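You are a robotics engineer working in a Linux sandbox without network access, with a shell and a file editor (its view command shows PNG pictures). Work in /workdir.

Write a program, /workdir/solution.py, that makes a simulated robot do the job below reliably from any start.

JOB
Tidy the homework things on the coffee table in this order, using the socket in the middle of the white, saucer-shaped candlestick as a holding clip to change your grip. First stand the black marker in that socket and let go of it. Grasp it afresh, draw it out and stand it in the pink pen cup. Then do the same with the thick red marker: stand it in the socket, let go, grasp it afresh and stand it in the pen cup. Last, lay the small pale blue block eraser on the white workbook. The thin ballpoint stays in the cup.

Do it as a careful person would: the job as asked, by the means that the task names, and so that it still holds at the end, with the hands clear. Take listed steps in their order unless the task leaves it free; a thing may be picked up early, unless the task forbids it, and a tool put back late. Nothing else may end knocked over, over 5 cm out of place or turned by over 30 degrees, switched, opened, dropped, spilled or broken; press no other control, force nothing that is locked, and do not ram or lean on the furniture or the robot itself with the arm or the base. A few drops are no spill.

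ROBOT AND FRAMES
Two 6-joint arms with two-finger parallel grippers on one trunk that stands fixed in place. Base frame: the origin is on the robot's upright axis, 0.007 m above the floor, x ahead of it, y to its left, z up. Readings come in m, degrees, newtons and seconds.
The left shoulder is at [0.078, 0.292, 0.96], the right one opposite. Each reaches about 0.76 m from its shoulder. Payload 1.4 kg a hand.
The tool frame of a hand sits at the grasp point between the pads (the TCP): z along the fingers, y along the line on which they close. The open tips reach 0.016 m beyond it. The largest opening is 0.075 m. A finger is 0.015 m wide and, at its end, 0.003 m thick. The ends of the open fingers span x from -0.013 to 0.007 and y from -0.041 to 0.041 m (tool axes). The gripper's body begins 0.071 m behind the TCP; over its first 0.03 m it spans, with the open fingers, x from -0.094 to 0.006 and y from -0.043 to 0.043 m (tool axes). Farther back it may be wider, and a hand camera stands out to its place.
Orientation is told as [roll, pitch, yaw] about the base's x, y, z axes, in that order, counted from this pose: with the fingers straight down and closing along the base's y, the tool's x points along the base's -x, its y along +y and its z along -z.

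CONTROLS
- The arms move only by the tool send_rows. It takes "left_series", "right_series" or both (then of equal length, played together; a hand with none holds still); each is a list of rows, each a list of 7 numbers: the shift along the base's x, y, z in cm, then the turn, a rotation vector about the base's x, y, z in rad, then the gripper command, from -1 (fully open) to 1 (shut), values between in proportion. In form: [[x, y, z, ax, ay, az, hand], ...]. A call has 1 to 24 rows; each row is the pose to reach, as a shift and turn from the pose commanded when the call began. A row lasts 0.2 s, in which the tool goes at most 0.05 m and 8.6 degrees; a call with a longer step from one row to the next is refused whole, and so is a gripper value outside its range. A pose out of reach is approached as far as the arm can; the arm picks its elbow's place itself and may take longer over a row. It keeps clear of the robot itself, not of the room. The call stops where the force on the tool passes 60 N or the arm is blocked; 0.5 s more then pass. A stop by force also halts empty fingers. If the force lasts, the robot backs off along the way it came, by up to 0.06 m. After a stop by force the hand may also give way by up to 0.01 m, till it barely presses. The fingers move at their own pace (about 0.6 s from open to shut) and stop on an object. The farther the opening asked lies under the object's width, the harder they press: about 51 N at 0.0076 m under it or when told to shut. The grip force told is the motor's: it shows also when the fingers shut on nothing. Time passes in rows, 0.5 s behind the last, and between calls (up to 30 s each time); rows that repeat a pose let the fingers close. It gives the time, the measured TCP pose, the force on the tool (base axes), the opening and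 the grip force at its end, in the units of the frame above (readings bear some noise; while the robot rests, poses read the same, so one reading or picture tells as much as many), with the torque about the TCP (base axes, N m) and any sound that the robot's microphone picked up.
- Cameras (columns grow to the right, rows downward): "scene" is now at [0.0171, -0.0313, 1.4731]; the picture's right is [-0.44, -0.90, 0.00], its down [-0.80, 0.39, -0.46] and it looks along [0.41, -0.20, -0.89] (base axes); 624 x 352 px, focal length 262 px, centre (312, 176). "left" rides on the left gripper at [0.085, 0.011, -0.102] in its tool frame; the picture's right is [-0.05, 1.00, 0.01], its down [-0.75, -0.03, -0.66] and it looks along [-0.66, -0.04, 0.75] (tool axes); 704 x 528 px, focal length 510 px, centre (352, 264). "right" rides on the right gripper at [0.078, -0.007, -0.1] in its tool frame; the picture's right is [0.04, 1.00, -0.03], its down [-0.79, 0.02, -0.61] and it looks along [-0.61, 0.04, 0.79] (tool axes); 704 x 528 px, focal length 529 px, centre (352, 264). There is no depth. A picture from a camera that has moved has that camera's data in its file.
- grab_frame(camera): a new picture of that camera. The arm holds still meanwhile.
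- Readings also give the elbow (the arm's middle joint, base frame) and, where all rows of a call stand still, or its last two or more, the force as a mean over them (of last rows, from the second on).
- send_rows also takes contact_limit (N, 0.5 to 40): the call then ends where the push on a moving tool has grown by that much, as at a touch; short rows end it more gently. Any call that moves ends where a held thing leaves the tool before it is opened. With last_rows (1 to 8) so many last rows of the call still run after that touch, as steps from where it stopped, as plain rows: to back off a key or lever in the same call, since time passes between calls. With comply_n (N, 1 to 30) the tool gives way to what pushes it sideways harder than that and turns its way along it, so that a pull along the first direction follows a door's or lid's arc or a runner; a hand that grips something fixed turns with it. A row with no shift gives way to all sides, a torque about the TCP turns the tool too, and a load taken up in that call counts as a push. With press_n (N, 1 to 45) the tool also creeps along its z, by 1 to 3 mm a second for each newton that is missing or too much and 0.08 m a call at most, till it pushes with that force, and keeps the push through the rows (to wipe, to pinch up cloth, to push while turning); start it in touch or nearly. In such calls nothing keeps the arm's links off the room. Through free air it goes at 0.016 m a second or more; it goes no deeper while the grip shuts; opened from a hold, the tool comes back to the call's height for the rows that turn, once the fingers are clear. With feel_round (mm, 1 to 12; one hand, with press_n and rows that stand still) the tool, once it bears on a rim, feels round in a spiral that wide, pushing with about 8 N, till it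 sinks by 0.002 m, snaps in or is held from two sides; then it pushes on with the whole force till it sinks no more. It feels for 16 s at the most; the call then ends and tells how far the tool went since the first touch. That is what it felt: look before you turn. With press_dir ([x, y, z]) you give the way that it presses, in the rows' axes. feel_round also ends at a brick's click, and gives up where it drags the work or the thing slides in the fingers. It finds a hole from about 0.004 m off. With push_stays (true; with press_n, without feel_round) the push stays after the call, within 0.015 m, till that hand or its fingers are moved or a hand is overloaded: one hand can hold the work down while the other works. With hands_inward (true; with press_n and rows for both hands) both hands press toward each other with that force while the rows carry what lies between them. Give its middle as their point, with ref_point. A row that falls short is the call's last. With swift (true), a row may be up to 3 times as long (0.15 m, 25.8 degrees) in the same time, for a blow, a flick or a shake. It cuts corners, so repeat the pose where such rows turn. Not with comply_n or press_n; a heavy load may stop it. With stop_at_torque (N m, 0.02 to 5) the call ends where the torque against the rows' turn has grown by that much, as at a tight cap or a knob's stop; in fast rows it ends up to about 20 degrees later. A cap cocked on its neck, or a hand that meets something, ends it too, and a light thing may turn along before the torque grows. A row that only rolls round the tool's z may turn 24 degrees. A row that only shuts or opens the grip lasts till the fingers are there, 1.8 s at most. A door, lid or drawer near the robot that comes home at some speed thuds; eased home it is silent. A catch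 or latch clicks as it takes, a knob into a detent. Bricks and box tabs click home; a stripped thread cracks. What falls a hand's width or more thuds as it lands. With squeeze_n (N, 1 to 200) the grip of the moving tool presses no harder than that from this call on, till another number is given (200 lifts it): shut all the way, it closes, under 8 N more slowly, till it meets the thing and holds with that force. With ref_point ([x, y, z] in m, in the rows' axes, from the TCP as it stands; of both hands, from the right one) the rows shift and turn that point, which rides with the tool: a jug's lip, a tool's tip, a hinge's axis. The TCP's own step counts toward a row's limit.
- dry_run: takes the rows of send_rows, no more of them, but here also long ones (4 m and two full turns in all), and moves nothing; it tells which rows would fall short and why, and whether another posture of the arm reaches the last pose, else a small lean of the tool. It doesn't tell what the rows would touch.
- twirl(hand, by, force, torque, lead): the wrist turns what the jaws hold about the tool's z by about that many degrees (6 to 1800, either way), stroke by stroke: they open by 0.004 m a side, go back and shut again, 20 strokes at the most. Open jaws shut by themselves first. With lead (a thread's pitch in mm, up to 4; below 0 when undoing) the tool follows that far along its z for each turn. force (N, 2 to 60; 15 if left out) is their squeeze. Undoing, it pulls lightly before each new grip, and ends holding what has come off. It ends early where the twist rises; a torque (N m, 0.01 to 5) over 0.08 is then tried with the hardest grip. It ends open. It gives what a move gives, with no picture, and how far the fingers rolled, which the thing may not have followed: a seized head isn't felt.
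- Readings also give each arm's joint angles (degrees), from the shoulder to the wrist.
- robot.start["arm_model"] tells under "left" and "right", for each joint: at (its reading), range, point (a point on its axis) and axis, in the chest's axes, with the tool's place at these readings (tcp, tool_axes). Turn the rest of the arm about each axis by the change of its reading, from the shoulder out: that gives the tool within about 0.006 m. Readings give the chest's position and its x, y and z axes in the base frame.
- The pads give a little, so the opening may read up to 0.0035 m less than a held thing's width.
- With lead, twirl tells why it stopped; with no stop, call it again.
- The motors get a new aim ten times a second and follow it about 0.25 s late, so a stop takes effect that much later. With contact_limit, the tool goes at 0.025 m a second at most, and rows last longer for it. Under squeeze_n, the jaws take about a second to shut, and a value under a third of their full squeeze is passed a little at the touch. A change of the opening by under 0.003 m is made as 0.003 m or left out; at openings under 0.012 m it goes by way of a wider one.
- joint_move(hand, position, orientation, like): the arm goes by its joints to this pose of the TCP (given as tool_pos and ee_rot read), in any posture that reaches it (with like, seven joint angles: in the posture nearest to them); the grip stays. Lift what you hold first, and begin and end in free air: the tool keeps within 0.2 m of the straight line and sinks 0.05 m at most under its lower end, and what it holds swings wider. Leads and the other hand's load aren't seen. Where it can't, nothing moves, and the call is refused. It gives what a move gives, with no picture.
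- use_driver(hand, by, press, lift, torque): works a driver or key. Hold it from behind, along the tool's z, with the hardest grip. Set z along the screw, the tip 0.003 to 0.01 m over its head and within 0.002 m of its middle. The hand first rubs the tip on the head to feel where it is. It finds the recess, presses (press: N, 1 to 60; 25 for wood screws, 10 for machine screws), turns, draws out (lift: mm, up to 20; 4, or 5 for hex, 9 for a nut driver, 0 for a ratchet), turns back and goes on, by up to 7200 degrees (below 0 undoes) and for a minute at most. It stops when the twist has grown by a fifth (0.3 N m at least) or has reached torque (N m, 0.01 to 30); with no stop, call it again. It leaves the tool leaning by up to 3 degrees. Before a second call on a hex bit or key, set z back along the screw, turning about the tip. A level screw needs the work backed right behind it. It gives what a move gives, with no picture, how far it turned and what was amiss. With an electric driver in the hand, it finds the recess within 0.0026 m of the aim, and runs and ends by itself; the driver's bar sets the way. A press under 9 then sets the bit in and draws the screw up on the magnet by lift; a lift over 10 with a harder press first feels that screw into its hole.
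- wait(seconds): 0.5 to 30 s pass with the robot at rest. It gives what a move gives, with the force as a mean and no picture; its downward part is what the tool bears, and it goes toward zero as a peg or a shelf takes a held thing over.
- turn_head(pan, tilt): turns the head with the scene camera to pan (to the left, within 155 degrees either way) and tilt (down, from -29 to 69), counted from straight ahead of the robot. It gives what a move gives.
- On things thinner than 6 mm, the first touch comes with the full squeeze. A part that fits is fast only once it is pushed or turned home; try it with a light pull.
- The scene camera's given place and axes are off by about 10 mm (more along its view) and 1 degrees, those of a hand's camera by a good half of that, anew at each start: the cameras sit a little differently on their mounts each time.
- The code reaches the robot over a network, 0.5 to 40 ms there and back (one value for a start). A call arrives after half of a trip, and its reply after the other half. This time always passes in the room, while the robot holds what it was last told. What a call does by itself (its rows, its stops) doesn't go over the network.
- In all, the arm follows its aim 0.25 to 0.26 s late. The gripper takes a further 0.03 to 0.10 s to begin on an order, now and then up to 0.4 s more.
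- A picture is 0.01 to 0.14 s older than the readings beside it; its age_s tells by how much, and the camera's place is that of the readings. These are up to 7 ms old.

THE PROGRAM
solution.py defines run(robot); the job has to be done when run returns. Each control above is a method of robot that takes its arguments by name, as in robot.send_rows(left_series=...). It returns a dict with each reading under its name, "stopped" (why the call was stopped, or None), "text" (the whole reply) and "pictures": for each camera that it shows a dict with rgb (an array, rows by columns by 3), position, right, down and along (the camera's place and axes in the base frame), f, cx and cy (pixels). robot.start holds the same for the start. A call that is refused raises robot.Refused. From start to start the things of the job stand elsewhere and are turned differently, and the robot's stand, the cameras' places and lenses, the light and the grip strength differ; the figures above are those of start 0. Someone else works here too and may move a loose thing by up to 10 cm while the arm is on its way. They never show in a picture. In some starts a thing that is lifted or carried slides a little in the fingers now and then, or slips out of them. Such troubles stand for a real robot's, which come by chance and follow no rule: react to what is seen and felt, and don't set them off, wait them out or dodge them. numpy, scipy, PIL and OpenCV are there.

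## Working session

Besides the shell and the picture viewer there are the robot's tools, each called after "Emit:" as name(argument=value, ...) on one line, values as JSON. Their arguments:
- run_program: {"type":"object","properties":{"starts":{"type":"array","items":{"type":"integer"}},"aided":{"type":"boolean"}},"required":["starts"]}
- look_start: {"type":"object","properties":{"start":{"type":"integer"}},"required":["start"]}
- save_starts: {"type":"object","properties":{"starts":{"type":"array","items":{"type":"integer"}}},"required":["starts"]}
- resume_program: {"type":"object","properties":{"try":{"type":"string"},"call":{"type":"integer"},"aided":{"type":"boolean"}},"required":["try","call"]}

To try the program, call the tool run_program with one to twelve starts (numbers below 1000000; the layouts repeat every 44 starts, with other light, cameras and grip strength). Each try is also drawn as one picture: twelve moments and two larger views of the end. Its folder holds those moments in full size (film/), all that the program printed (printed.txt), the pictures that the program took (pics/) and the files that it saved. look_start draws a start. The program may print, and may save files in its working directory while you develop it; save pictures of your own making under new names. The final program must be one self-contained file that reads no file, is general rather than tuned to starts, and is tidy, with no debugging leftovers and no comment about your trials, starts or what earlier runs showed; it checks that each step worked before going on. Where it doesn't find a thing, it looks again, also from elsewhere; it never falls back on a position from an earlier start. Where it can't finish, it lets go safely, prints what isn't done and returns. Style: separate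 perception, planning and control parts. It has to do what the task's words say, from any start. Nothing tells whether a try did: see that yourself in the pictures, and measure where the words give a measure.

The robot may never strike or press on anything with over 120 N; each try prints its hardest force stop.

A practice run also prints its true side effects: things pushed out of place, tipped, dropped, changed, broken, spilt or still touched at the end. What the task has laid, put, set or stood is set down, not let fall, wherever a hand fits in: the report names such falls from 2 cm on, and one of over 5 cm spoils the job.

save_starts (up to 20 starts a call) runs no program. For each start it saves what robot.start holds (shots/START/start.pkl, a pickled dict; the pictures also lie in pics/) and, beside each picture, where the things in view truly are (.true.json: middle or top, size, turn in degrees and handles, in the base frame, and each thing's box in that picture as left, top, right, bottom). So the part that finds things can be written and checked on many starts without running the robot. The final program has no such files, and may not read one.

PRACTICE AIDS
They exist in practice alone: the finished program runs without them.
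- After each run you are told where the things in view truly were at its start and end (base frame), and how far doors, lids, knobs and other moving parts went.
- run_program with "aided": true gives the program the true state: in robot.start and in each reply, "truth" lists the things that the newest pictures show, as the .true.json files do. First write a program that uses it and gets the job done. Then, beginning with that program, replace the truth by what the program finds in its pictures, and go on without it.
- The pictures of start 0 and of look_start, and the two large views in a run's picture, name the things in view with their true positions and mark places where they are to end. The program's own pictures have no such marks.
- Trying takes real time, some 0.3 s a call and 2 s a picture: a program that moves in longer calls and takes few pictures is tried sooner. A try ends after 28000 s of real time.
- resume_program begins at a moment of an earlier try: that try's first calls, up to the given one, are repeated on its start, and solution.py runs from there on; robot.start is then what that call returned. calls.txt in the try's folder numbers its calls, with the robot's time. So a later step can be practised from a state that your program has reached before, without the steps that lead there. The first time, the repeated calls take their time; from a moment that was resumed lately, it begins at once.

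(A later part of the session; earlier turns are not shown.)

View /workdir/dev/m.png

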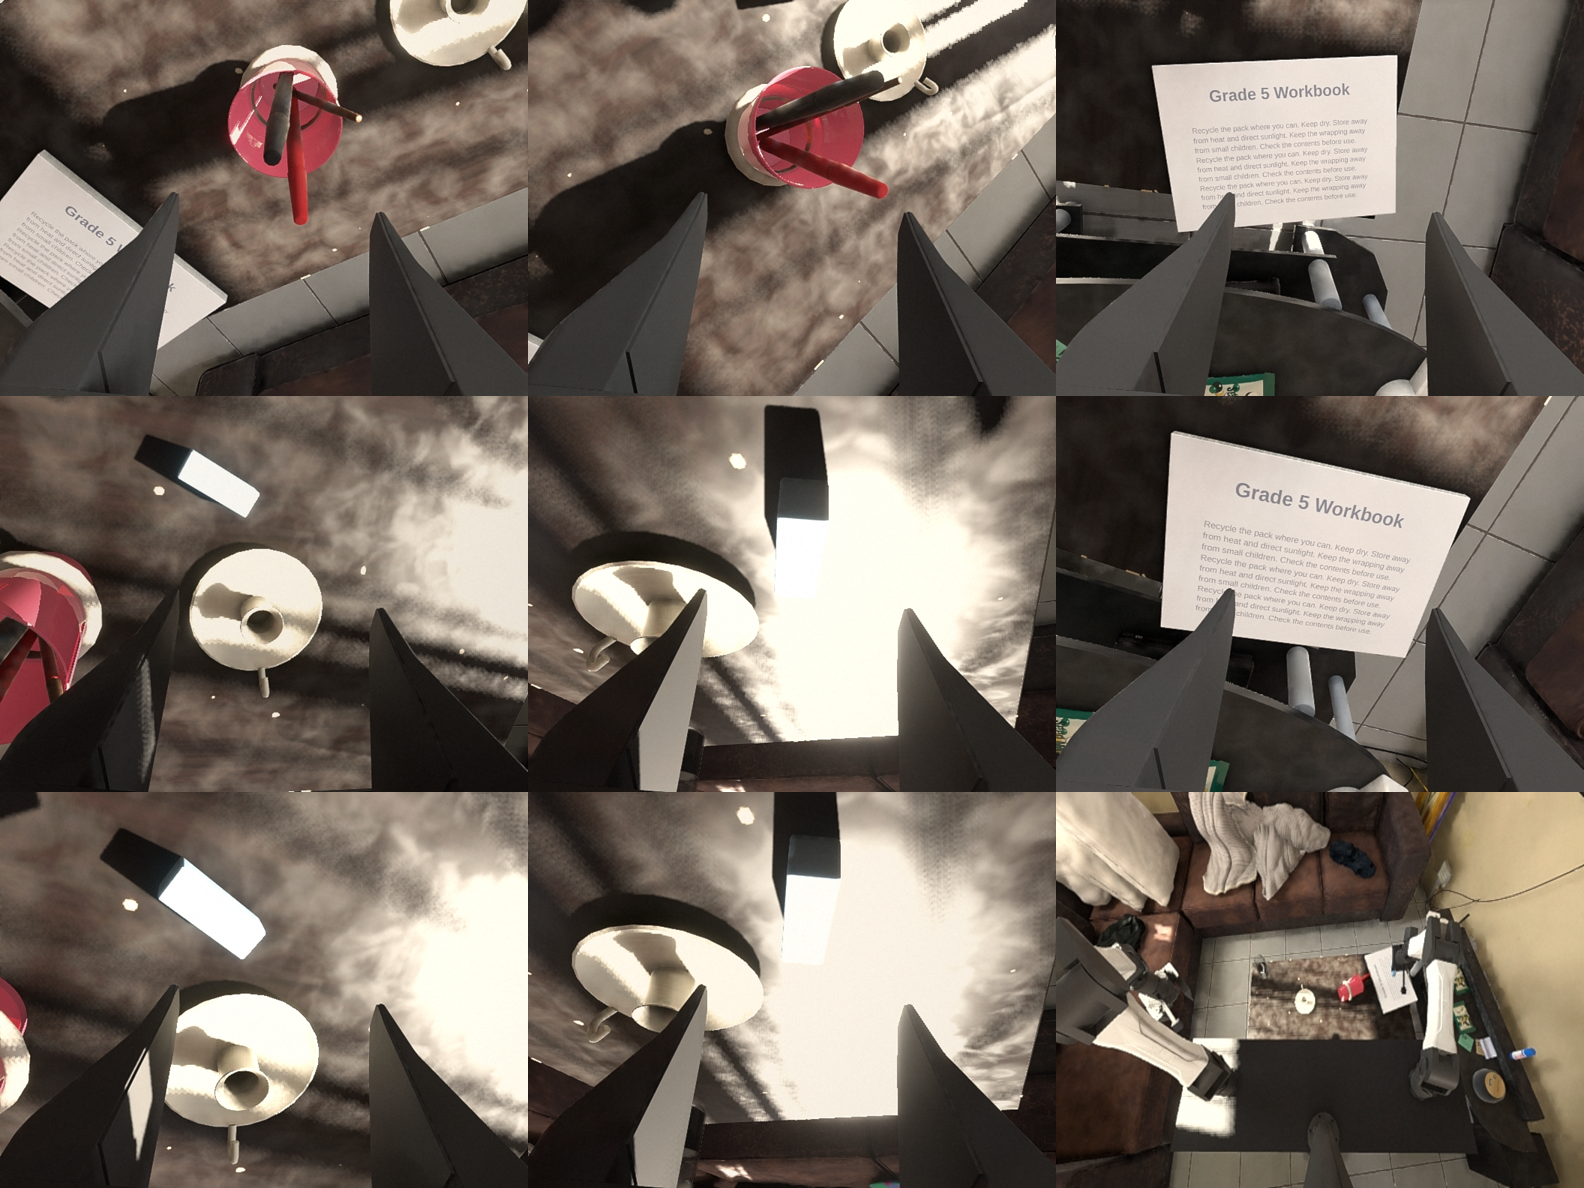

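```bash
cd /workdir/dev && cat parts/p4_plan*
```

```text
# ======================================================================================
# Planning, 1: free space, routes and viewpoints
# ======================================================================================

RANDOM = np.random.default_rng(0)
FINGERS_DOWN = turn(np.pi * Y)
FINGERTIP = np.array([0.005, 0.0, 0.0155])
ENOUGH = 0.012  # clearance or reach margin beyond which a plan gets no better
EXPLORED_RADIUS, CLUTTER_HEIGHT = 0.25, 0.15  # farther from the known things, others may stand

# The hand as balls (x, y, z, radius) in mm; a finger's y counts from its pad. Fingertips and
# loads are meant to touch things, so their balls are smaller by ENOUGH.
FINGER_BALLS = np.array([(2, 1.5, 13, -10), (0, 3, -2, -8), (-16, 3, -2, -8), (0, 6, -22, 4),
                         (-34, 5, -24, 5), (-2, 11, -48, 13), (-32, 9, -50, 13), (-60, 6, -48, 12),
                         (-85, 6, -60, 13), (-4, 13, -72, 14), (-45, 10, -72, 14)]) / 1000
BODY_BALLS = np.array([(x, y, -88, 24) for x in (-76, -44, -12) for y in (-25, 25)]
                      + [(-44, 0, z, 43) for z in (-115, -155, -190)] + [(40, 0, -115, 18)]) / 1000
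WRIST_MOTOR = np.array([(-45, 0, 0), (-72, 0, 0), (-50, 0, -40)]) / 1000  # in the flange's axes
LINK_RADIUS = 0.04


class Space:
    """The room that one arm has, with its present load and a given opening."""

    def __init__(self, arm, world, opening=None, without=(), loaded=True, other_stays=False):
        self.linkage, self.floor = arm.linkage(), world.table.height()
        self.explored = KDTree(np.reshape(world.supported + list(world.last_place.values()), (-1, 3))[:, :2])
        self.capsules = world.capsules(without) + [(0 * Z, 0.85 * Z, 0.09)]
        self.capsules.append((*(np.outer([-0.4, 0.4], Y) + [STAND_EDGE_X - 0.03, 0, STAND_Z - 0.06]), 0.045))
        joints = arm.other.joints() if other_stays else parked(arm.other.side)
        other = [origin(f) for f in arm.other.linkage().frames(joints)[1:]]
        self.capsules += [(a, b, 0.065) for a, b in zip(other, other[1:])]
        finger = FINGER_BALLS + [0, (arm.opening if opening is None else opening) / 2, 0, 0]
        balls = [finger, finger * [1, -1, 1, 1], BODY_BALLS, np.r_[origin(arm.mount()), 0.022]]
        load = arm.load
        self.leeway = 0.07 if load else 0.4
        if load and loaded:
            extent = load.kind.extent()
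            spine = np.outer(np.linspace(-0.5, 0.5, 15), np.eye(3)[extent.argmax()] * np.ptp(extent))
            middle = (load.kind.corners.min(0) + load.kind.corners.max(0)) / 2
            balls.append(np.c_[place(load.local(), spine + middle), np.full(15, extent.min() / 2 - ENOUGH)])
        self.balls = np.vstack(balls)

    def clearance(self, q):
        _, elbow, wrist, flange, tool = self.linkage.frames(q)
        forearm = np.linspace(origin(elbow), origin(wrist), 5, axis=-2)
        centres = np.concatenate([place(tool, self.balls[:, :3]), place(flange, WRIST_MOTOR), forearm], -2)
        height = centres[..., 2] - self.floor
        explored = EXPLORED_RADIUS - self.explored.query(centres[..., :2])[0]
        distance = np.clip(explored, height - CLUTTER_HEIGHT, height)
        for a, b, radius in self.capsules:
            distance = np.minimum(distance, segment_distance(centres, a, b) - radius)
        return (distance - np.r_[self.balls[:, 3], [LINK_RADIUS] * 8]).min(-1)

    def ease(self, *stages, enough=ENOUGH):
        """For stacks of tool poses: the least of reach margin and clearance over the stages."""
        def least(*stages):
            joints = [self.linkage.joints(poses) for poses in stages]
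            ease = np.min([np.minimum(self.linkage.margin(q) * 2, enough) for q in joints], 0)
            for q in joints:
                hopeful = ease > -0.001
                if hopeful.any():
                    ease[hopeful] = np.minimum(ease[hopeful], self.clearance(q[hopeful]))
            return ease

        return in_batches(least, *(poses.reshape(-1, 4, 4) for poses in stages)).reshape(stages[0].shape[:-2])

    def route(self, start, goal):
        """Joint waypoints of a short way that keeps well clear, and its least clearance."""
        best = np.linspace(start, goal, 4)
        for count, spread in ((1, 0), (120, 1.0), (60, 0.4), (60, 0.2)):
            paths = np.repeat(best[None], count, 0)
            if spread == 1.0:
                paths[1:, 1:3] = start + times(RANDOM.uniform([0, 0.6], [0.4, 1], (count - 1, 2)), goal - start)
                paths[1:, 1:3] += times(RANDOM.uniform(0, 1, (count - 1, 2)), np.array([0, -35, 25, 10, 0, 0]) * DEG)
            noise = RANDOM.normal(0, np.array([5, 7, 9, 9, 6, 6]) * DEG, (count - 1, 2, 6))
            paths[1:, 1:3] += spread * noise * RANDOM.uniform(0.1, 1, (count - 1, 1, 1))
            q = np.linspace(paths[:, :-1], paths[:, 1:], 10, axis=2).reshape(count, -1, 6)
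            steps = norm(np.gradient(q, axis=1) * [0.5, 0.5, 0.4, 0.25, 0.2, 0.12])
            clearance = self.clearance(q)
            tight = np.maximum(0.055 - clearance, 0) / 0.02
            strained = np.maximum(0.004 - self.linkage.margin(q), 0) / 0.002
            hand = origin(self.linkage.tool(q))
            astray = np.maximum(segment_distance(hand, hand[0, 0], hand[0, -1]) - self.leeway, 0) / 0.03
            cost = (steps * (1 + tight ** 4 + strained ** 2 + astray ** 2)).sum(1)
            best, least = paths[cost.argmin()], clearance[cost.argmin()].min()
            if count == 1 and cost[0] < 1.1 * steps.sum():
                break
        return best[1:], least


def viewpoints(arm, world, points, distances, tilts, count=5000):
    """Reachable joint poses whose picture would show the points.

    Gives the joints, the camera poses and the share of the points in plain view.
    """
    view = arm.blank_view()
    roomy = cv2.erode(view.free, np.ones((25, 25)), borderValue=0)
    middle = (points.min(0) + points.max(0)) / 2
    lean = times(np.tan(RANDOM.uniform(*tilts, count) * DEG), heading(RANDOM.uniform(0, 7, count)))
    ray = unit(lean - Z)
    aim = view.rays(view.centre + RANDOM.uniform([-110, -190], [110, 10], (count, 2)))
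    cameras = (shift(middle - times(RANDOM.uniform(*distances, count), ray)) @ swing(-Z, ray) @ FINGERS_DOWN
               @ turn(times(RANDOM.uniform(-np.pi, np.pi, count), Z)) @ swing(aim, Z))
    tools = cameras @ inverse(arm.mount())
    usable = Space(arm, world).ease(tools, enough=0.05) > 0.03
    cameras, tools = cameras[usable], tools[usable]
    if not len(tools):
        raise OutOfSight('no viewpoint is in reach')
    shown = sample(roomy, view.pixels(place(inverse(cameras), points)), cv2.INTER_NEAREST) > 0
    if CUP in world.things:
        cup = world.things[CUP].position()
        sight = np.linspace(points[None], origin(cameras)[:, None], 12)
        behind = (segment_distance(sight, cup + 0.03 * Z, cup + 0.1 * Z) < 0.05).any(0)
        shown &= ~behind | (norm((points - cup) * LEVEL) < 0.07) & (points[:, 2] > cup[2] + 0.04)
    return arm.joints_for(tools), cameras, shown.mean(-1)


def outskirts(body):
    """Points on and just round a resting thing: what a good picture of it shows."""
    base = footing(body)
    corners = place(inverse(base), body.corners())
    low, high = corners.min(0) - 0.015 * LEVEL, corners.max(0) + 0.015 * LEVEL
    return place(base, np.stack(grid(*[np.linspace(*ends) for ends in zip(low, high, (4, 3, 2))]), -1))


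def plan_view(arm, world, points, distances=(0.22, 0.42), tilts=(0, 35), unlike=()):
    """Joints for a near, steep view of the points, from another side than the views `unlike`."""
    q, cameras, shown = viewpoints(arm, world, points, distances, tilts)
    offset = origin(cameras) - points.mean(0)
    merit = 6 * shown - 3 * norm(offset) + 3 * unit(offset)[:, 2] - 0.12 * norm(q - arm.joints())
    novelty = 0.35
    for view in unlike:
        novelty = np.minimum(novelty, norm(unit(offset) - unit(origin(view.camera()) - points.mean(0))))
    return q[(merit + 4 * novelty).argmax()]


def plan_calibration(arm, world, count):
    """Views of the candlestick and the cup from postures that differ as much as possible."""
    points = np.vstack([world.things[CANDLESTICK].corners()[::2], world.things[CUP].corners()[::8]])
    q, _, shown = viewpoints(arm, world, points, (0.25, 0.48), (0, 42), count=12000)
    q = q[shown >= min(0.9, np.quantile(shown, 0.7))]
    chosen = [q[norm(q - arm.joints()).argmin()]]
    while len(chosen) < count:
        gaps = norm((q[:, None] - chosen) * [1.5, 1.5, 1.2, 1, 1, 0.45]).min(1)
        chosen.append(q[gaps.argmax()])
    tours = np.array([[chosen[0], *rest] for rest in itertools.permutations(chosen[1:])])
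    return tours[abs(np.diff(tours, axis=1)).max(-1).sum(1).argmin()]


def plan_asides(arm, world, pose, distance, count):
    """Up to so many roomy tool poses round this one, in which the load shows against other grounds."""
    poses = shift(distance * heading(np.arange(6) * 60 * DEG)) @ pose
    ease = Space(arm, world).ease(poses, enough=0.05)
    return [poses[index] for index in np.argsort(-ease)[:count] if ease[index] > 0.008]


def parked(side):
    return np.array([SIDES[side] * 48, 22, 108, 38, 0, 0]) * DEG


# ======================================================================================
# Planning, 2: grips and places
# ======================================================================================

class Grips:
    """Tool poses in a thing's frame, how much each is disliked, and each one's ease later on."""

    def __init__(self, poses, dislike):
        self.poses, self.dislike = poses, dislike
        self.later = {side: np.full(len(poses), ENOUGH) for side in SIDES}


def pen_grip(height, slant, pad):
    """The tool's pose on a pen that rises along z from the origin; slant 0 is from above."""
    return shift(times(height, Z)) @ turn(times(np.pi - slant, Y)) @ turn(np.pi * Z) @ shift(-pad)


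def lying_grips(pen, end, height, slant, bank):
    """Grips on a lying pen, in its footing; height counts from the plain (1) or cap end (-1)."""
    pad = FINGERTIP - pen.radius * (times(np.cos(slant), X) + times(np.sin(slant), Z))
    upright = pen_grip(height, slant, pad)
    lying = turn(times((1 - end) * np.pi / 2, Z)) @ pen.rest @ shift(-pen.length / 2 * Z)
    return lying @ turn(times(bank, Z)) @ upright, upright


def socket_stances(world):
    """Poses for the lower end of a pen in the socket, and how much each is disliked."""
    leans = np.vstack([0 * X] + [tilt * DEG * heading(np.arange(6) * 60 * DEG) for tilt in (3, 6)])
    lean, spin = grid(np.arange(len(leans)), np.arange(0, 360, 6) * DEG)
    floor = world.things[CANDLESTICK].position() + SOCKET_FLOOR * Z
    return shift(floor) @ turn(leans[lean]) @ turn(times(spin, Z)), 0.05 * norm(leans[lean])


def socket_ease(space, tools):
    return space.ease(tools, shift(0.1 * Z) @ tools, shift(0.025 * Z) @ tools @ shift(-0.05 * Z))


def plan_socket_stance(arm, world):
    """How to stand the held marker in the socket, counted from the candlestick's middle."""
    stances, dislike = socket_stances(world)
    tools = stances @ arm.load.grip()
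    ease = socket_ease(Space(arm, world, 0.06, loaded=False), tools)
    merit = ease - dislike - 0.0005 * abs(arm.joints_for(tools)[:, 5])
    return shift(-world.things[CANDLESTICK].position()) @ stances[merit.argmax()]


def grips_for_socket(arms, world, pen):
    """Grips on a lying marker from which the hand can turn it upright and see its lower end."""
    heights = np.arange(pen.length - 0.095, pen.length - 0.044, 0.01)
    slants = np.arange(50, 81, 6) * DEG
    bank, height, slant = grid(np.array([-9, 0, 9]) * DEG, heights, slants)
    poses, upright = lying_grips(pen, 1, height, slant, bank)
    grips = Grips(poses, 0.012 * abs(bank) + 0.03 * (slant - 63 * DEG) ** 2
                  + 0.04 * abs(height - heights[1]))
    stances, dislike = socket_stances(world)
    for side, arm in arms.items():
        space = Space(arm, world, 0.06, without=[pen])
        tools = stances @ upright[:len(heights) * len(slants), None]
        grips.later[side] = np.tile((socket_ease(space, tools) - dislike).max(1), 3)
    return grips


def grips_for_carrying(kind):
    """Grips from above on a lying marker, or on the eraser by its sides or by its ends."""
    if kind is ERASER:
        way, slant, bank = grid(np.arange(8), np.arange(-48, 49, 12) * DEG, np.arange(-18, 19, 9) * DEG)
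        yaw, off = np.c_[grid([0, np.pi], [-0.014, 0, 0.014]), grid([-np.pi / 2, np.pi / 2], 0)][:, way]
        by_ends = way >= 6
        bank = np.where(by_ends, 0.4 * bank, bank)
        poses = (shift(0.007 * Z + times(off, X)) @ turn(times(yaw, Z)) @ turn(times(bank, X))
                 @ turn(times(slant, Y)) @ FINGERS_DOWN @ shift([0.002, 0, -0.015]))
        return Grips(poses, 0.15 * abs(off) + 0.004 * abs(slant) + 0.016 * abs(bank) + 0.003 * by_ends)
    end, off, slant = grid([1, -1], np.arange(-0.045, 0.061, 0.015), np.arange(39, 100, 5) * DEG)
    return Grips(lying_grips(kind, end, kind.length / 2 + off, slant, 0)[0],
                 0.04 * abs(off) + 0.008 * (slant - 75 * DEG) ** 2)


def lowering_ease(space, tools):
    return space.ease(tools, shift(0.05 * Z) @ tools)


def workbook_spots(world):
    """Footings for the eraser well inside the workbook, and how much each is disliked."""
    x, y, yaw = grid(np.linspace(-0.09, 0.09, 7), np.linspace(-0.05, 0.05, 5), np.arange(0, 360, 20) * DEG)
    spots = shift(np.c_[x, y, 0 * x + WORKBOOK.extent()[2]]) @ turn(times(yaw, Z))
    return footing(world.things[WORKBOOK]) @ spots, 0.06 * np.hypot(x, 1.5 * y)


def grips_for_workbook(arms, world):
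    grips = grips_for_carrying(ERASER)
    spots, dislike = workbook_spots(world)
    for side, arm in arms.items():
        space = Space(arm, world, 0.045, without=[ERASER, WORKBOOK])
        grips.later[side] = (lowering_ease(space, spots[::5] @ grips.poses[:, None]) - dislike[::5]).max(1)
    return grips


def plan_laying(arm, world, spots, dislike, without=()):
    """The best (merit, footing, grip) to lay the load down at one of these footings."""
    grips = [arm.load.kind.rest @ turn(roll * Z) @ inverse(arm.load.local()) for roll in (0, np.pi)]
    grip = min(grips, key=lambda grip: grip[2, 2])
    ease = lowering_ease(Space(arm, world, arm.opening + 0.02, without, loaded=False), spots @ grip)
    merit = ease - dislike - 0.0005 * norm(arm.joints_for(spots @ grip) - arm.joints())
    return merit.max(), spots[merit.argmax()], grip


def pick_opening(world, kind, grip):
    """Wide for tolerance, but narrow where the fingers lean sideways or pass close to a neighbour."""
    if kind is ERASER:
        return np.where(abs(grip[..., 0, 1]) > 0.5, FULLY_OPEN, 0.045)
    middle = world.things[kind].position()
    gap = min(segment_distance(middle, a, b) - radius for a, b, radius in world.capsules([kind]))
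    wide = np.minimum(2 * gap - 0.014, 0.036 - 0.05 * abs(grip[..., 2, 1]))
    return (np.maximum(wide, 0.023) + 0.025 * abs(grip[..., 0, 1])).round(3)


def pick_merits(arm, world, kind, footings, grips):
    """For each footing and grip, how good it is to pick the thing up so; less so where the like has failed."""
    later, openings = grips.later[arm.side], pick_opening(world, kind, grips.poses)
    merits = np.full((len(footings), len(later)), -1.0)
    for opening in np.unique(openings[later > 0]):
        these = (later > 0) & (openings == opening)
        tools = footings[:, None] @ grips.poses[these]
        ease = lowering_ease(Space(arm, world, opening, without=[kind]), tools)
        failed = sum(np.exp(-(((tools - miss) * [1, 1, 1, 30]) ** 2).sum((-1, -2))) for miss in arm.misses)
        merits[:, these] = np.minimum(ease, later[these]) + 0.2 * (ease + later[these] - 2 * ENOUGH) - 0.003 * failed
    return merits - grips.dislike - 0.001 * (not arm.calibration.done)


def plan_pick(arms, world, kind, grips):
    """The best (merit, arm, grip) for a thing as it lies."""
    here = footing(world.things[kind])[None]
    options = [(pick_merits(arm, world, kind, here, grips)[0], arm) for arm in arms.values()]
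    merits, arm = max(options, key=lambda option: option[0].max())
    return merits.max(), arm, grips.poses[merits.argmax()]


def room_at(world, kind, footings):
    """How far the other things are from the middle line of one that lies at these footings."""
    spine = place(footings, np.outer(np.linspace(-0.5, 0.5, 11), kind.extent().max() * X) + 0.008 * Z)
    return np.min([segment_distance(spine, a, b) - r for a, b, r in world.capsules([kind])], (0, 2))


def askew(world, kind, grips, skew, bank):
    """These grips with the hand rolled round the pen, and turned so that the shutting fingers turn the pen."""
    pivots = shift(origin(grips.poses) * X + origin(kind.rest))
    turns = pivots @ turn(skew * Z) @ turn(bank * X) @ inverse(pivots)
    cramped = np.maximum(0.025 - room_at(world, kind, footing(world.things[kind]) @ turns), 0)
    return Grips(turns @ grips.poses, grips.dislike + 0.008 * abs(skew) + 0.1 * bank ** 2 + cramped * bool(skew))


def free_spots(world, kind, count):
    """Footings clear of the other things, between places where the table is known to bear."""
    borne = np.vstack([world.supported, world.things[CANDLESTICK].corners()])
    hull = cv2.convexHull(borne[:, :2].astype(np.float32))
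    tries = RANDOM.uniform(hull.min((0, 1)), hull.max((0, 1)), (30 * count, 2))
    inside = np.array([cv2.pointPolygonTest(hull, tuple(p), True) for p in tries]) > 0.005
    centres = np.c_[tries[inside], np.full(inside.sum(), world.table.height())]
    spots = shift(centres) @ turn(times(RANDOM.uniform(-np.pi, np.pi, len(centres)), Z))
    room = room_at(world, kind, spots)
    roomy = np.argsort(-np.minimum(room, 0.025), kind='stable')[:count]
    return spots[roomy], room[roomy]


def plan_relay(arms, world, kind, grips):
    """How to lay a thing on its way to where one of the wanted grips is in reach.

    Gives the merit, the arm, the grip to pick with, and the footing and grip to lay with.
    """
    spots, room = free_spots(world, kind, 250 if kind is ERASER else 700)
    carrying = grips_for_carrying(kind)
    turns = zip(*grid(np.arange(-40, 41, 8) * DEG, np.arange(-14, 15, 7) * DEG))
    picking = [carrying] if kind is ERASER else [askew(world, kind, carrying, *angles) for angles in turns]
    here = np.array([[pick_merits(arm, world, kind, footing(world.things[kind])[None], way)[0] for way in picking]
                     for arm in arms.values()])
    there = np.array([pick_merits(arm, world, kind, spots, carrying) for arm in arms.values()])
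    there = np.minimum(there, room[:, None] - 0.012)
    onward = np.max([pick_merits(arm, world, kind, spots, grips) for arm in arms.values()], (0, 2))[:, None]
    second_leg = np.minimum(there, np.minimum(there, onward).max(1, keepdims=True)).max((0, 2))[:, None]
    onward = np.maximum(onward, second_leg - 0.005) + 0.03 * np.minimum(room[:, None] - 0.05, 0)
    stages = np.broadcast_arrays(here.max(1, keepdims=True), there, onward)
    merits = 0.8 * np.min(stages, 0) + 0.2 * np.mean(stages, 0)
    side, spot, grip = np.unravel_index(merits.argmax(), merits.shape)
    way = picking[here[side, :, grip].argmax()]
    return merits.max(), list(arms.values())[side], way.poses[grip], spots[spot], carrying.poses[grip]


def cup_stances(world, pen, count=6):
    """Poses for a pen's lower end in the cup, clear of wall and other pens, and their dislike."""
    foot_way, foot_out, top_way, top_out = grid(np.arange(12) * 30 * DEG, [0.003, 0.007, 0.0105],
                                                np.arange(18) * 20 * DEG, [0.005, 0.011, 0.017])
    foot = times(foot_out, heading(foot_way)) + CUP_FLOOR * Z
    lean = unit(times(top_out, heading(top_way)) + CUP_TOP * Z - foot)
    stances = shift(world.things[CUP].position() + foot) @ swing(Z, lean)
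    spine = place(stances, np.outer(np.linspace(0.006, 0.23, 30), Z))
    room = np.minimum(CUP_FLOOR_RADIUS + 0.002 - foot_out, CUP_TOP_RADIUS - 0.01 - top_out) - pen.radius
    for other in world.pens_in(CUP):
        distance = segment_distance(spine, *pen_ends(other.pose(), other.kind)).min(1)
        room = np.minimum(room, distance - pen.radius - other.kind.radius)
    dislike = 0.01 * np.arccos(lean[:, 2]) - room
    best = [np.where(top_way == way, dislike, 1).argmin() for way in np.unique(top_way)]
    best = sorted(best, key=lambda i: dislike[i])[:count]
    stance, spin = grid(best, np.arange(0, 360, 12) * DEG)
    return stances[stance] @ turn(times(spin, Z)), 1.5 * (dislike[stance] - dislike.min())


CUP_HOVER = CUP_TOP + 0.025


def cup_ease(arm, world, pen, stances, grip):
    space = Space(arm, world, 0.035, without=[pen, CUP], loaded=False)
    return space.ease(stances @ shift(CUP_HOVER * Z) @ grip, stances @ grip)


def plan_cup_stance(arm, world):
    """How to stand the held marker in the cup, counted from the cup's middle."""
    stances, dislike = cup_stances(world, arm.load.kind)
    ease = cup_ease(arm, world, arm.load.kind, stances, arm.load.grip())
    merit = ease - dislike - 0.0005 * norm(arm.joints_for(stances @ arm.load.grip()) - arm.joints())
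    return shift(-world.things[CUP].position()) @ stances[merit.argmax()]


def lower_end(body):
    """The frame at a standing pen's lower end, with z up along the pen."""
    low, high = pen_ends(body.pose(), body.kind)
    return shift(low) @ swing(Z, unit(high - low))


def plan_regrasp(arms, world, pen):
    """The best (merit, arm, grip) near the top of the pen in the socket, with the cup in mind."""
    slants = np.array([-55, -40, -25, -12, 0, 10, 20, 32, 44, 56, 66]) * DEG
    hides_end = np.exp(-((slants - 38 * DEG) / (14 * DEG)) ** 2) + 1.2 * (slants < 0)
    upright = pen_grip(pen.length - 0.026 + 0 * slants, slants, np.array([-0.004, 0, 0.004]))
    grips = turn(times(np.arange(0, 360, 10) * DEG, Z)) @ upright[:, None]
    foot = lower_end(world.things[pen])
    stances, dislike = cup_stances(world, pen)
    options = []
    for arm in arms.values():
        later = (cup_ease(arm, world, pen, stances, upright[:, None]) - dislike).max(1)[:, None]
        space = Space(arm, world, 0.045, without=[pen])
        now = space.ease(foot @ grips, foot @ grips @ shift(-0.06 * Z), shift(origin(foot) + 0.06 * Z) @ grips)
        twist = norm(arm.joints_for(foot @ grips)[..., 4:])
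        merits = (0.8 * np.minimum(now, later) + 0.1 * (now + later) - 0.0005 * twist
                  - (0.005 * hides_end + 0.001 * abs(slants - 10 * DEG))[:, None]
                  - 0.002 * (not arm.calibration.done))
        options.append((merits.max(), arm, grips.reshape(-1, 4, 4)[merits.argmax()]))
    return max(options, key=lambda option: option[0])
```

```bash
cd /workdir/dev && cat parts/p3_world*; cat build.sh; cat devtail.py | head -120
```

```text
# ======================================================================================
# Perception, 4: where the things are
# ======================================================================================

UNSURE_LIFTS = (-0.05, -0.025, 0.0, 0.025, 0.05)


def pen_ends(pose, pen):
    """The plain end and the cap end."""
    return place(pose, np.outer([-0.5, 0.5], pen.length * Z))


def run_together(a, b):
    """Whether two pens would take up the same room over a good part of their length."""
    spine = np.linspace(*pen_ends(a.pose(), a.kind), 20)
    return (segment_distance(spine, *pen_ends(b.pose(), b.kind)) < 0.012).mean() > 0.3


def footing(body):
    """The level frame under a resting thing."""
    pose = body.pose() @ inverse(body.kind.rest)
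    return shift(origin(pose)) @ turn(np.arctan2(pose[1, 0], pose[0, 0]) * Z)


def ways_to_stand(pen, holder):
    """Places of the lower end, and directions, that a pen can take in a holder."""
    if holder is CANDLESTICK:
        slopes = disc(0.64, 0.011)
        return times(SOCKET_FLOOR + 0.006 * norm(slopes), Z) - 0.013 * slopes, unit(Z + slopes)
    feet, tops = (disc(radius - pen.radius + 0.003, 0.003) for radius in (CUP_FLOOR_RADIUS, CUP_TOP_RADIUS))
    if pen is BALLPOINT:
        tops = (CUP_TOP_RADIUS - pen.radius) * heading(np.arange(0, 360, 3) * DEG)
    foot, top = grid(range(len(feet)), range(len(tops)))
    return feet[foot] + CUP_FLOOR * Z, unit(tops[top] - feet[foot] + (CUP_TOP - CUP_FLOOR) * Z)


class World:
    """The things' places and the cameras' errors, adjusted together over all sightings."""

    def __init__(self):
        self.table = Table()
        self.things = {}
        self.sightings = []
        self.supported, self.last_place = [], {}
        self.scene_mount = Unknown(0.01, 0.01, 0.015, *[1 * DEG] * 3)

    def on_workbook(self, points):
        if WORKBOOK not in self.things:
            return False
        offsets = place(inverse(footing(self.things[WORKBOOK])), np.atleast_2d(points))
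        return bool(np.all(abs(offsets[:, :2]) < WORKBOOK.extent()[:2] / 2))

    def resting(self, kind, position, yaw, play, lift=0.0):
        """A thing that rests on the table or the workbook; play is how far its height may seem off."""
        on_paper = kind in (BLACK, RED, ERASER) and self.on_workbook(position)
        lift = lift + on_paper * WORKBOOK.extent()[2]
        guess = shift(position * LEVEL + lift * Z) @ turn(yaw * Z) @ kind.rest
        if isinstance(kind, Pen):
            sigma = [play, 0.03, 0.03, 0.2, 0.7 * DEG, 0]
        else:
            sigma = [0.03, 0.03, play, 3 * play, 3 * play, 0.2 * (len(kind.yaws) > 1)]
        body = Body(kind, self.table, guess, sigma)
        if on_paper:
            body.cue = CUE_ON_PAPER[kind.cue]
        return body

    def detect(self, view, kind, centre, radius, lifts=(0.0,), least=0.45):
        """Search the table round a point for a resting thing, in one picture."""
        play = 0.02 if lifts is UNSURE_LIFTS else 0.005
        guesses = []
        for lift in lifts:
            guesses += sweep(view, lambda at, yaw: self.resting(kind, at, yaw, play, lift),
                             centre, radius, 5 if len(lifts) == 1 else 2)
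        return best_fit(guesses, [view], least)

    def detect_pen(self, view, pen, centre, radius):
        """Search the table round a point for a lying marker, in one picture."""
        rival, rest = self.things.get(RED) if pen is BLACK else None, view.duplicate()
        if rival:
            rest.hide(Outline(rival, view).pixels, margin=4)
        guesses = sweep(rest, lambda at, yaw: self.resting(pen, at, yaw, 0.003), centre, radius, 10)
        found = []
        for base in map(footing, guesses + [self.things[pen]] if pen in self.things else guesses):
            for flip in (0, np.pi):
                body = self.resting(pen, origin(base), turn_of(base)[2] + flip, 0.003)
                found.append(climb(body, [view], ACROSS_FINELY, LENGTHWISE, ACROSS, LENGTHWISE,
                                   ACROSS_FINELY, SHIFT_FINELY))
        found = [body for body in found if pen_colour(body, [view]) > 0.55]
        return most_alike([body for body in found if not (rival and run_together(body, rival))], 0.48)

    def track_pen(self, view, pen):
        """Refine a marker's place sideways from a picture of a part of it; tells whether it is there."""
        known = self.things[pen]
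        lying = known.carrier is self.table
        body = Body(pen, known.carrier, known.local(), [0.002, 0.002, 0.003, DEG, DEG, 0])
        if not lying:
            x, y, _ = origin(inverse(body.pose()) @ view.camera())
            body.guess = body.guess @ turn(np.arctan2(y, x) * Z)
        climb(body, [view], ACROSS, {SLIDE: (0.012, 0.0006)}, ACROSS_FINELY)
        flanks, marks = pen_edges(body, view)
        body.error.value[SLIDE] = 0
        there = np.nansum(flanks) > 0.45 * max(2, np.isfinite(flanks).sum()) and not np.all(marks < 0.25)
        if there and lying:
            farther = Body(pen, self.table, body.local(), np.ones(6))
            there = climb(farther, [view], {SLIDE: (0.11, 0.0008)}).score < body.score + 0.04
        if there and pen_colour(body, [view]) >= 0.5:
            self.things[pen] = body
        return self.things[pen] is body

    def detect_socket(self, view, known, radius):
        """Find the candlestick near a known place by its hole, where little else of it shows."""
        x, y, _ = origin(view.camera()) - known.position()
        facing = shift(origin(known.local())) @ turn(np.arctan2(y, x) * Z)
        found = Body(CANDLESTICK, self.table, facing, [radius / 2, radius / 2, 0, 0, 0, 0])
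        parts = [found, Body(SOCKET, found, np.eye(4), np.zeros(6))]
        outlines = [Outline(part, view) for part in parts]
        offsets = np.linspace(-radius, radius, 41)
        found.error.value = np.stack(grid(offsets, offsets, 0, 0, 0, 0), -1)
        support = sum(outline.support(3).mean(-1) for outline in outlines)
        found.error.value = found.error.value[(support - 4 * norm(found.error.value)).argmax()]
        fit(parts, [view], [found.error], reaches=(3, 2, 2))
        rim, hole = (Outline(part, view) for part in parts)
        view.known_edges.append(hole.pixels)
        return found if max(rim.score(), hole.score()) > 0.5 else None

    def put(self, kind, base):
        """Believe from now on that a thing rests at this footing, whatever was sighted before."""
        self.things[kind] = self.resting(kind, origin(base), turn_of(base)[2], 0.001)
        for pen in self.pens_in(kind):
            pen.carrier = self.things[kind]

    def sighted(self, found, view, same_within):
        """Take in a detection; gives how far the thing is from where it was believed to be."""
        kind, known = found.kind, self.things.get(found.kind)
        gap = ground_gap(found, known) if known else np.inf
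        self.last_place[kind] = found.position()
        if isinstance(kind, Pen):
            self.things[kind] = found
            return gap
        if gap > same_within:
            self.put(kind, footing(found))
        elif len(kind.yaws) > 1 and dot(axis(footing(found), 0), axis(footing(known), 0)) < 0:
            found = reverse(found)
        outline, = fit([found], [view], [found.error], reaches=(2.5, 2))
        outline.body = self.things[kind]
        outline.weights *= 1.0 if kind is CANDLESTICK else 0.4
        self.sightings.append(outline)
        return gap

    def refine(self):
        """Adjust everything to all sightings, and drop those that don't agree with the rest."""
        while self.sightings:
            unknowns = list(dict.fromkeys(u for s in self.sightings for u in s.unknowns()))
            adjust(self.sightings, unknowns, tolerance=1000, rounds=3)
            errors = [np.average(s.misfit() ** 2, weights=s.weights + 1e-9) for s in self.sightings]
            if max(errors) < 2.5 ** 2:
                return
            del self.sightings[np.argmax(errors)]

    def shift_pens(self, offset):
        """Lying pens have no part in the adjustment; this lets them follow what it has shifted."""
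        for kind, body in self.things.items():
            if isinstance(kind, Pen) and body.carrier is self.table:
                body.guess = shift(offset * LEVEL) @ body.guess

    def standing(self, pen, holder, foot, lean):
        """A pen that stands in a holder, with its lower end at foot (holder's axes)."""
        guess = shift(foot + lean * pen.length / 2) @ swing(Z, lean)
        sigma = [0.004, 0.004, 0.0015, 2.5 * DEG, 2.5 * DEG, 0]
        return Body(pen, self.things[holder], guess, sigma)

    def detect_standing(self, views, pen, holder):
        """Find how a pen stands in the socket or in the cup."""
        def rough_promise(feet, leans):
            trials = self.standing(pen, holder, feet, leans)
            return pen_contrast(trials, views) * (pen_colour(trials, views, 0.15) > 0.4)

        feet, leans = ways_to_stand(pen, holder)
        promise = in_batches(rough_promise, feet, leans)
        short_list = np.argsort(-promise)[:1000]
        feet, leans = feet[short_list], leans[short_list]
        promise = promise[short_list] * pen_likeness(self.standing(pen, holder, feet, leans), views)
        found = []
        for _ in range(6):
            best = promise.argmax()
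            found.append(climb(self.standing(pen, holder, feet[best], leans[best]), views,
                               *[PITCH_FINELY, ACROSS_FINELY, SHIFT_FINELY] * 2))
            promise[norm(leans - leans[best]) < 0.04] = 0
        found = [body for body in found if pen_colour(body, views, 0.15) > 0.4]
        return most_alike(found, 0.33 + 0.4 / len(views))

    def sight_standing(self, views, pen, holder):
        """Update the pens believed to be in a holder, and this one; gives those that are seen.

        Each pen that is found is masked, so that its edges don't pass for those of the next.
        """
        seen, views = [], [view.duplicate() for view in views]
        for kind in (BLACK, RED, BALLPOINT):
            found = (kind is pen or self.holder_of(kind) is holder) and self.detect_standing(views, kind, holder)
            if found:
                self.things[kind] = found
                seen.append(kind)
                for view in views:
                    view.hide(Outline(found, view).pixels, margin=2)
        return seen

    def shows_on_paper(self, view):
        """Whether blue shows where the eraser is believed to be; its sunlit sides look like paper."""
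        rim = Outline(self.things[ERASER], view).pixels
        inside, around = (rim.mean(0) + np.multiply.outer(scales, rim - rim.mean(0))
                          for scales in (np.linspace(0.3, 1.1, 9), [1.6, 2]))
        blueness = view.cue('blue on white')[0]
        paper = np.quantile(sample(blueness, around), 0.8)
        return ((sample(blueness, inside) > paper + 3) & view.shows(inside)).mean() > 0.06

    def holder_of(self, kind):
        return getattr(getattr(self.things.get(kind), 'carrier', None), 'kind', None)

    def pens_in(self, holder):
        return [body for kind, body in self.things.items() if self.holder_of(kind) is holder]

    def capsules(self, without=()):
        """The things as obstacles: (one end, other end, radius)."""
        found = []
        for kind, body in self.things.items():
            pose = body.pose()
            if kind in without:
                continue
            if self.holder_of(kind) is CANDLESTICK and not body.score:  # not yet seen, it may lean any way
                found.append((*[origin(pose) + 0.01 * Z] * 2, 0.53 * kind.length))
            elif isinstance(kind, Pen):
                found.append((*pen_ends(pose, kind), kind.radius))
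            elif kind is CUP:
                found.append((*place(pose, np.outer([0.03, 0.1], Z)), 0.046))
                if BALLPOINT not in self.things:
                    found.append((*place(pose, np.outer([0.13, 0.13], Z)), 0.068))
            elif kind is CANDLESTICK:
                found.append((*place(pose, np.outer([-0.05, -0.05], Z)), 0.09))
            elif kind is ERASER:
                found.append((*place(pose, np.outer([-0.022, 0.022], X) + 0.013 * Z), 0.018))
            else:
                for y in np.linspace(-0.093, 0.093, 7):
                    found.append((*place(pose, np.outer([-0.138, 0.138], X) + y * Y), 0.017))
        return found


def reverse(body):
    """The same resting thing, turned end for end."""
    rest = body.kind.rest
    guess = body.local() @ inverse(rest) @ turn(np.pi * Z) @ rest
    return Body(body.kind, body.carrier, guess, body.error.sigma)


def ground_gap(a, b):
    """How far apart two estimates of a resting thing are; along a pen it counts less."""
    change = inverse(footing(b)) @ footing(a)
    weights = [0.4, 1, 0] if isinstance(a.kind, Pen) else LEVEL
    return norm(origin(change) * weights) + 0.3 * a.kind.extent().max() * abs(change[1, 0])
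#!/bin/sh
cd /workdir/dev; cat parts/p*.py > ../solution.py; [ "$1" = final ] || cat devtail.py >> ../solution.py; python3 -c "exec(open('../solution.py').read())"


# ---- dev only
import pickle, time, traceback
LOG, TRACE = [], []
class Tap:
    def __init__(s, robot):
        s.r, s.start, s.Refused = robot, robot.start, robot.Refused
        s.log('start', {}, robot.start)
    def log(s, name, k, r):
        LOG.append((name, k, {**r, 'pictures': {c: {a: b for a, b in p.items() if a != 'rgb'} for c, p in r.get('pictures', {}).items()}}))
    def __getattr__(s, name):
        def call(**k):
            _flush()
            r = getattr(s.r, name)(**k); s.log(name, k, r); return r
        return call
def _short(a):
    if isinstance(a, Kind): return a.name
    if isinstance(a, Arm): return a.side
    if isinstance(a, Body): return '%s:%.2f' % (a.kind.name, getattr(a, 'score', -1))
    if isinstance(a, (float, np.floating)): return '%.4f' % a
    if isinstance(a, (bool, np.bool_, str)) or a is None: return str(a)
    if isinstance(a, tuple): return ' '.join(filter(None, map(_short, a)))
    if isinstance(a, np.ndarray) and a.shape == (3,): return str(a.round(2))
    return ''
DEPTH = [0]
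def _trace(owner, name):
    f = owner[name] if isinstance(owner, dict) else getattr(owner, name)
    def g(*a, **k):
        i = len(TRACE); TRACE.append('%3d %s%s(%s)' % (len(LOG) - 1, ' ' * DEPTH[0], name, _short(a))); DEPTH[0] += 1
        try:
            r = f(*a, **k); TRACE[i] += ' -> ' + _short(r) if r is not None or name.startswith('detect') else ''; return r
        except Setback as e:
            TRACE[i] += ' !! %s' % e; raise
        finally: DEPTH[0] -= 1
    owner.__setitem__(name, g) if isinstance(owner, dict) else setattr(owner, name, g)
for _o, _ns in ((Job, [n for n in vars(Job) if n[0] != '_' and n != 'run']), (Scout, 'survey check find find_standing locate glance see_on_paper'.split()), (World, [n for n in vars(World) if n[:5] in ('detec', 'track')]),
                (Arm, ['touch_down', 'grasp']), (globals(), ['plan_pick', 'plan_relay', 'plan_regrasp', 'measure_held'])):
    for _n in _ns: _trace(_o, _n)
VIEWS, PEND, JOB, PRIOR = [], [], [], {}
def _flush():
    while PEND and JOB:
        a, v, i = PEND.pop(); W = JOB[0].world
        if not i: continue
        th = {k.name: (b.pose(), b.carrier is W.table) for k, b in W.things.items()}
        VIEWS.append(dict(i=i, v=v, done=False, side=a.side, q=v.joints, prior=a.load and PRIOR[a.side], load=a.load and (a.load.kind.name, a.load.local()), f=v.focal, opening=v.opening, esize=ERASER.size.value,
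                          npic=sum(len(r['pictures']) for _, _, r in LOG[1:i + 1])))
        for o in VIEWS:
            if not o['done']: o.update(cam=o['v'].camera(), tool=o['v'].tool(), h=W.table.height(), things=th, done=a.calibration.done)
            if o['done']: o['v'] = None
def _wrap(owner, name, after):
    f = getattr(owner, name)
    def g(s, *a, **k):
        r = f(s, *a, **k); after(s, r); return r
    setattr(owner, name, g)
_wrap(Arm, 'look', lambda s, v: PEND.append((s, v, len(LOG) - 1)))
_wrap(Arm, 'grasp', lambda s, r: PRIOR.__setitem__(s.side, (s.load.local(), len(LOG) - 1)))
_wrap(Job, '__init__', lambda s, r: JOB.append(s))
_run = run
def run(robot):
    try: _run(Tap(robot))
    except Exception: print(traceback.format_exc()[-700:])
    finally:
        _flush(); pickle.dump([{k: v for k, v in o.items() if k != 'v'} for o in VIEWS], open('views.pkl', 'wb'))
        pickle.dump(LOG, open('log.pkl', 'wb')); open('trace.txt', 'w').write('\n'.join(TRACE) + '\n')
        import resource; open('use.txt', 'w').write('%d MB %d s\n' % (resource.getrusage(0).ru_maxrss // 1024, time.process_time()))
```

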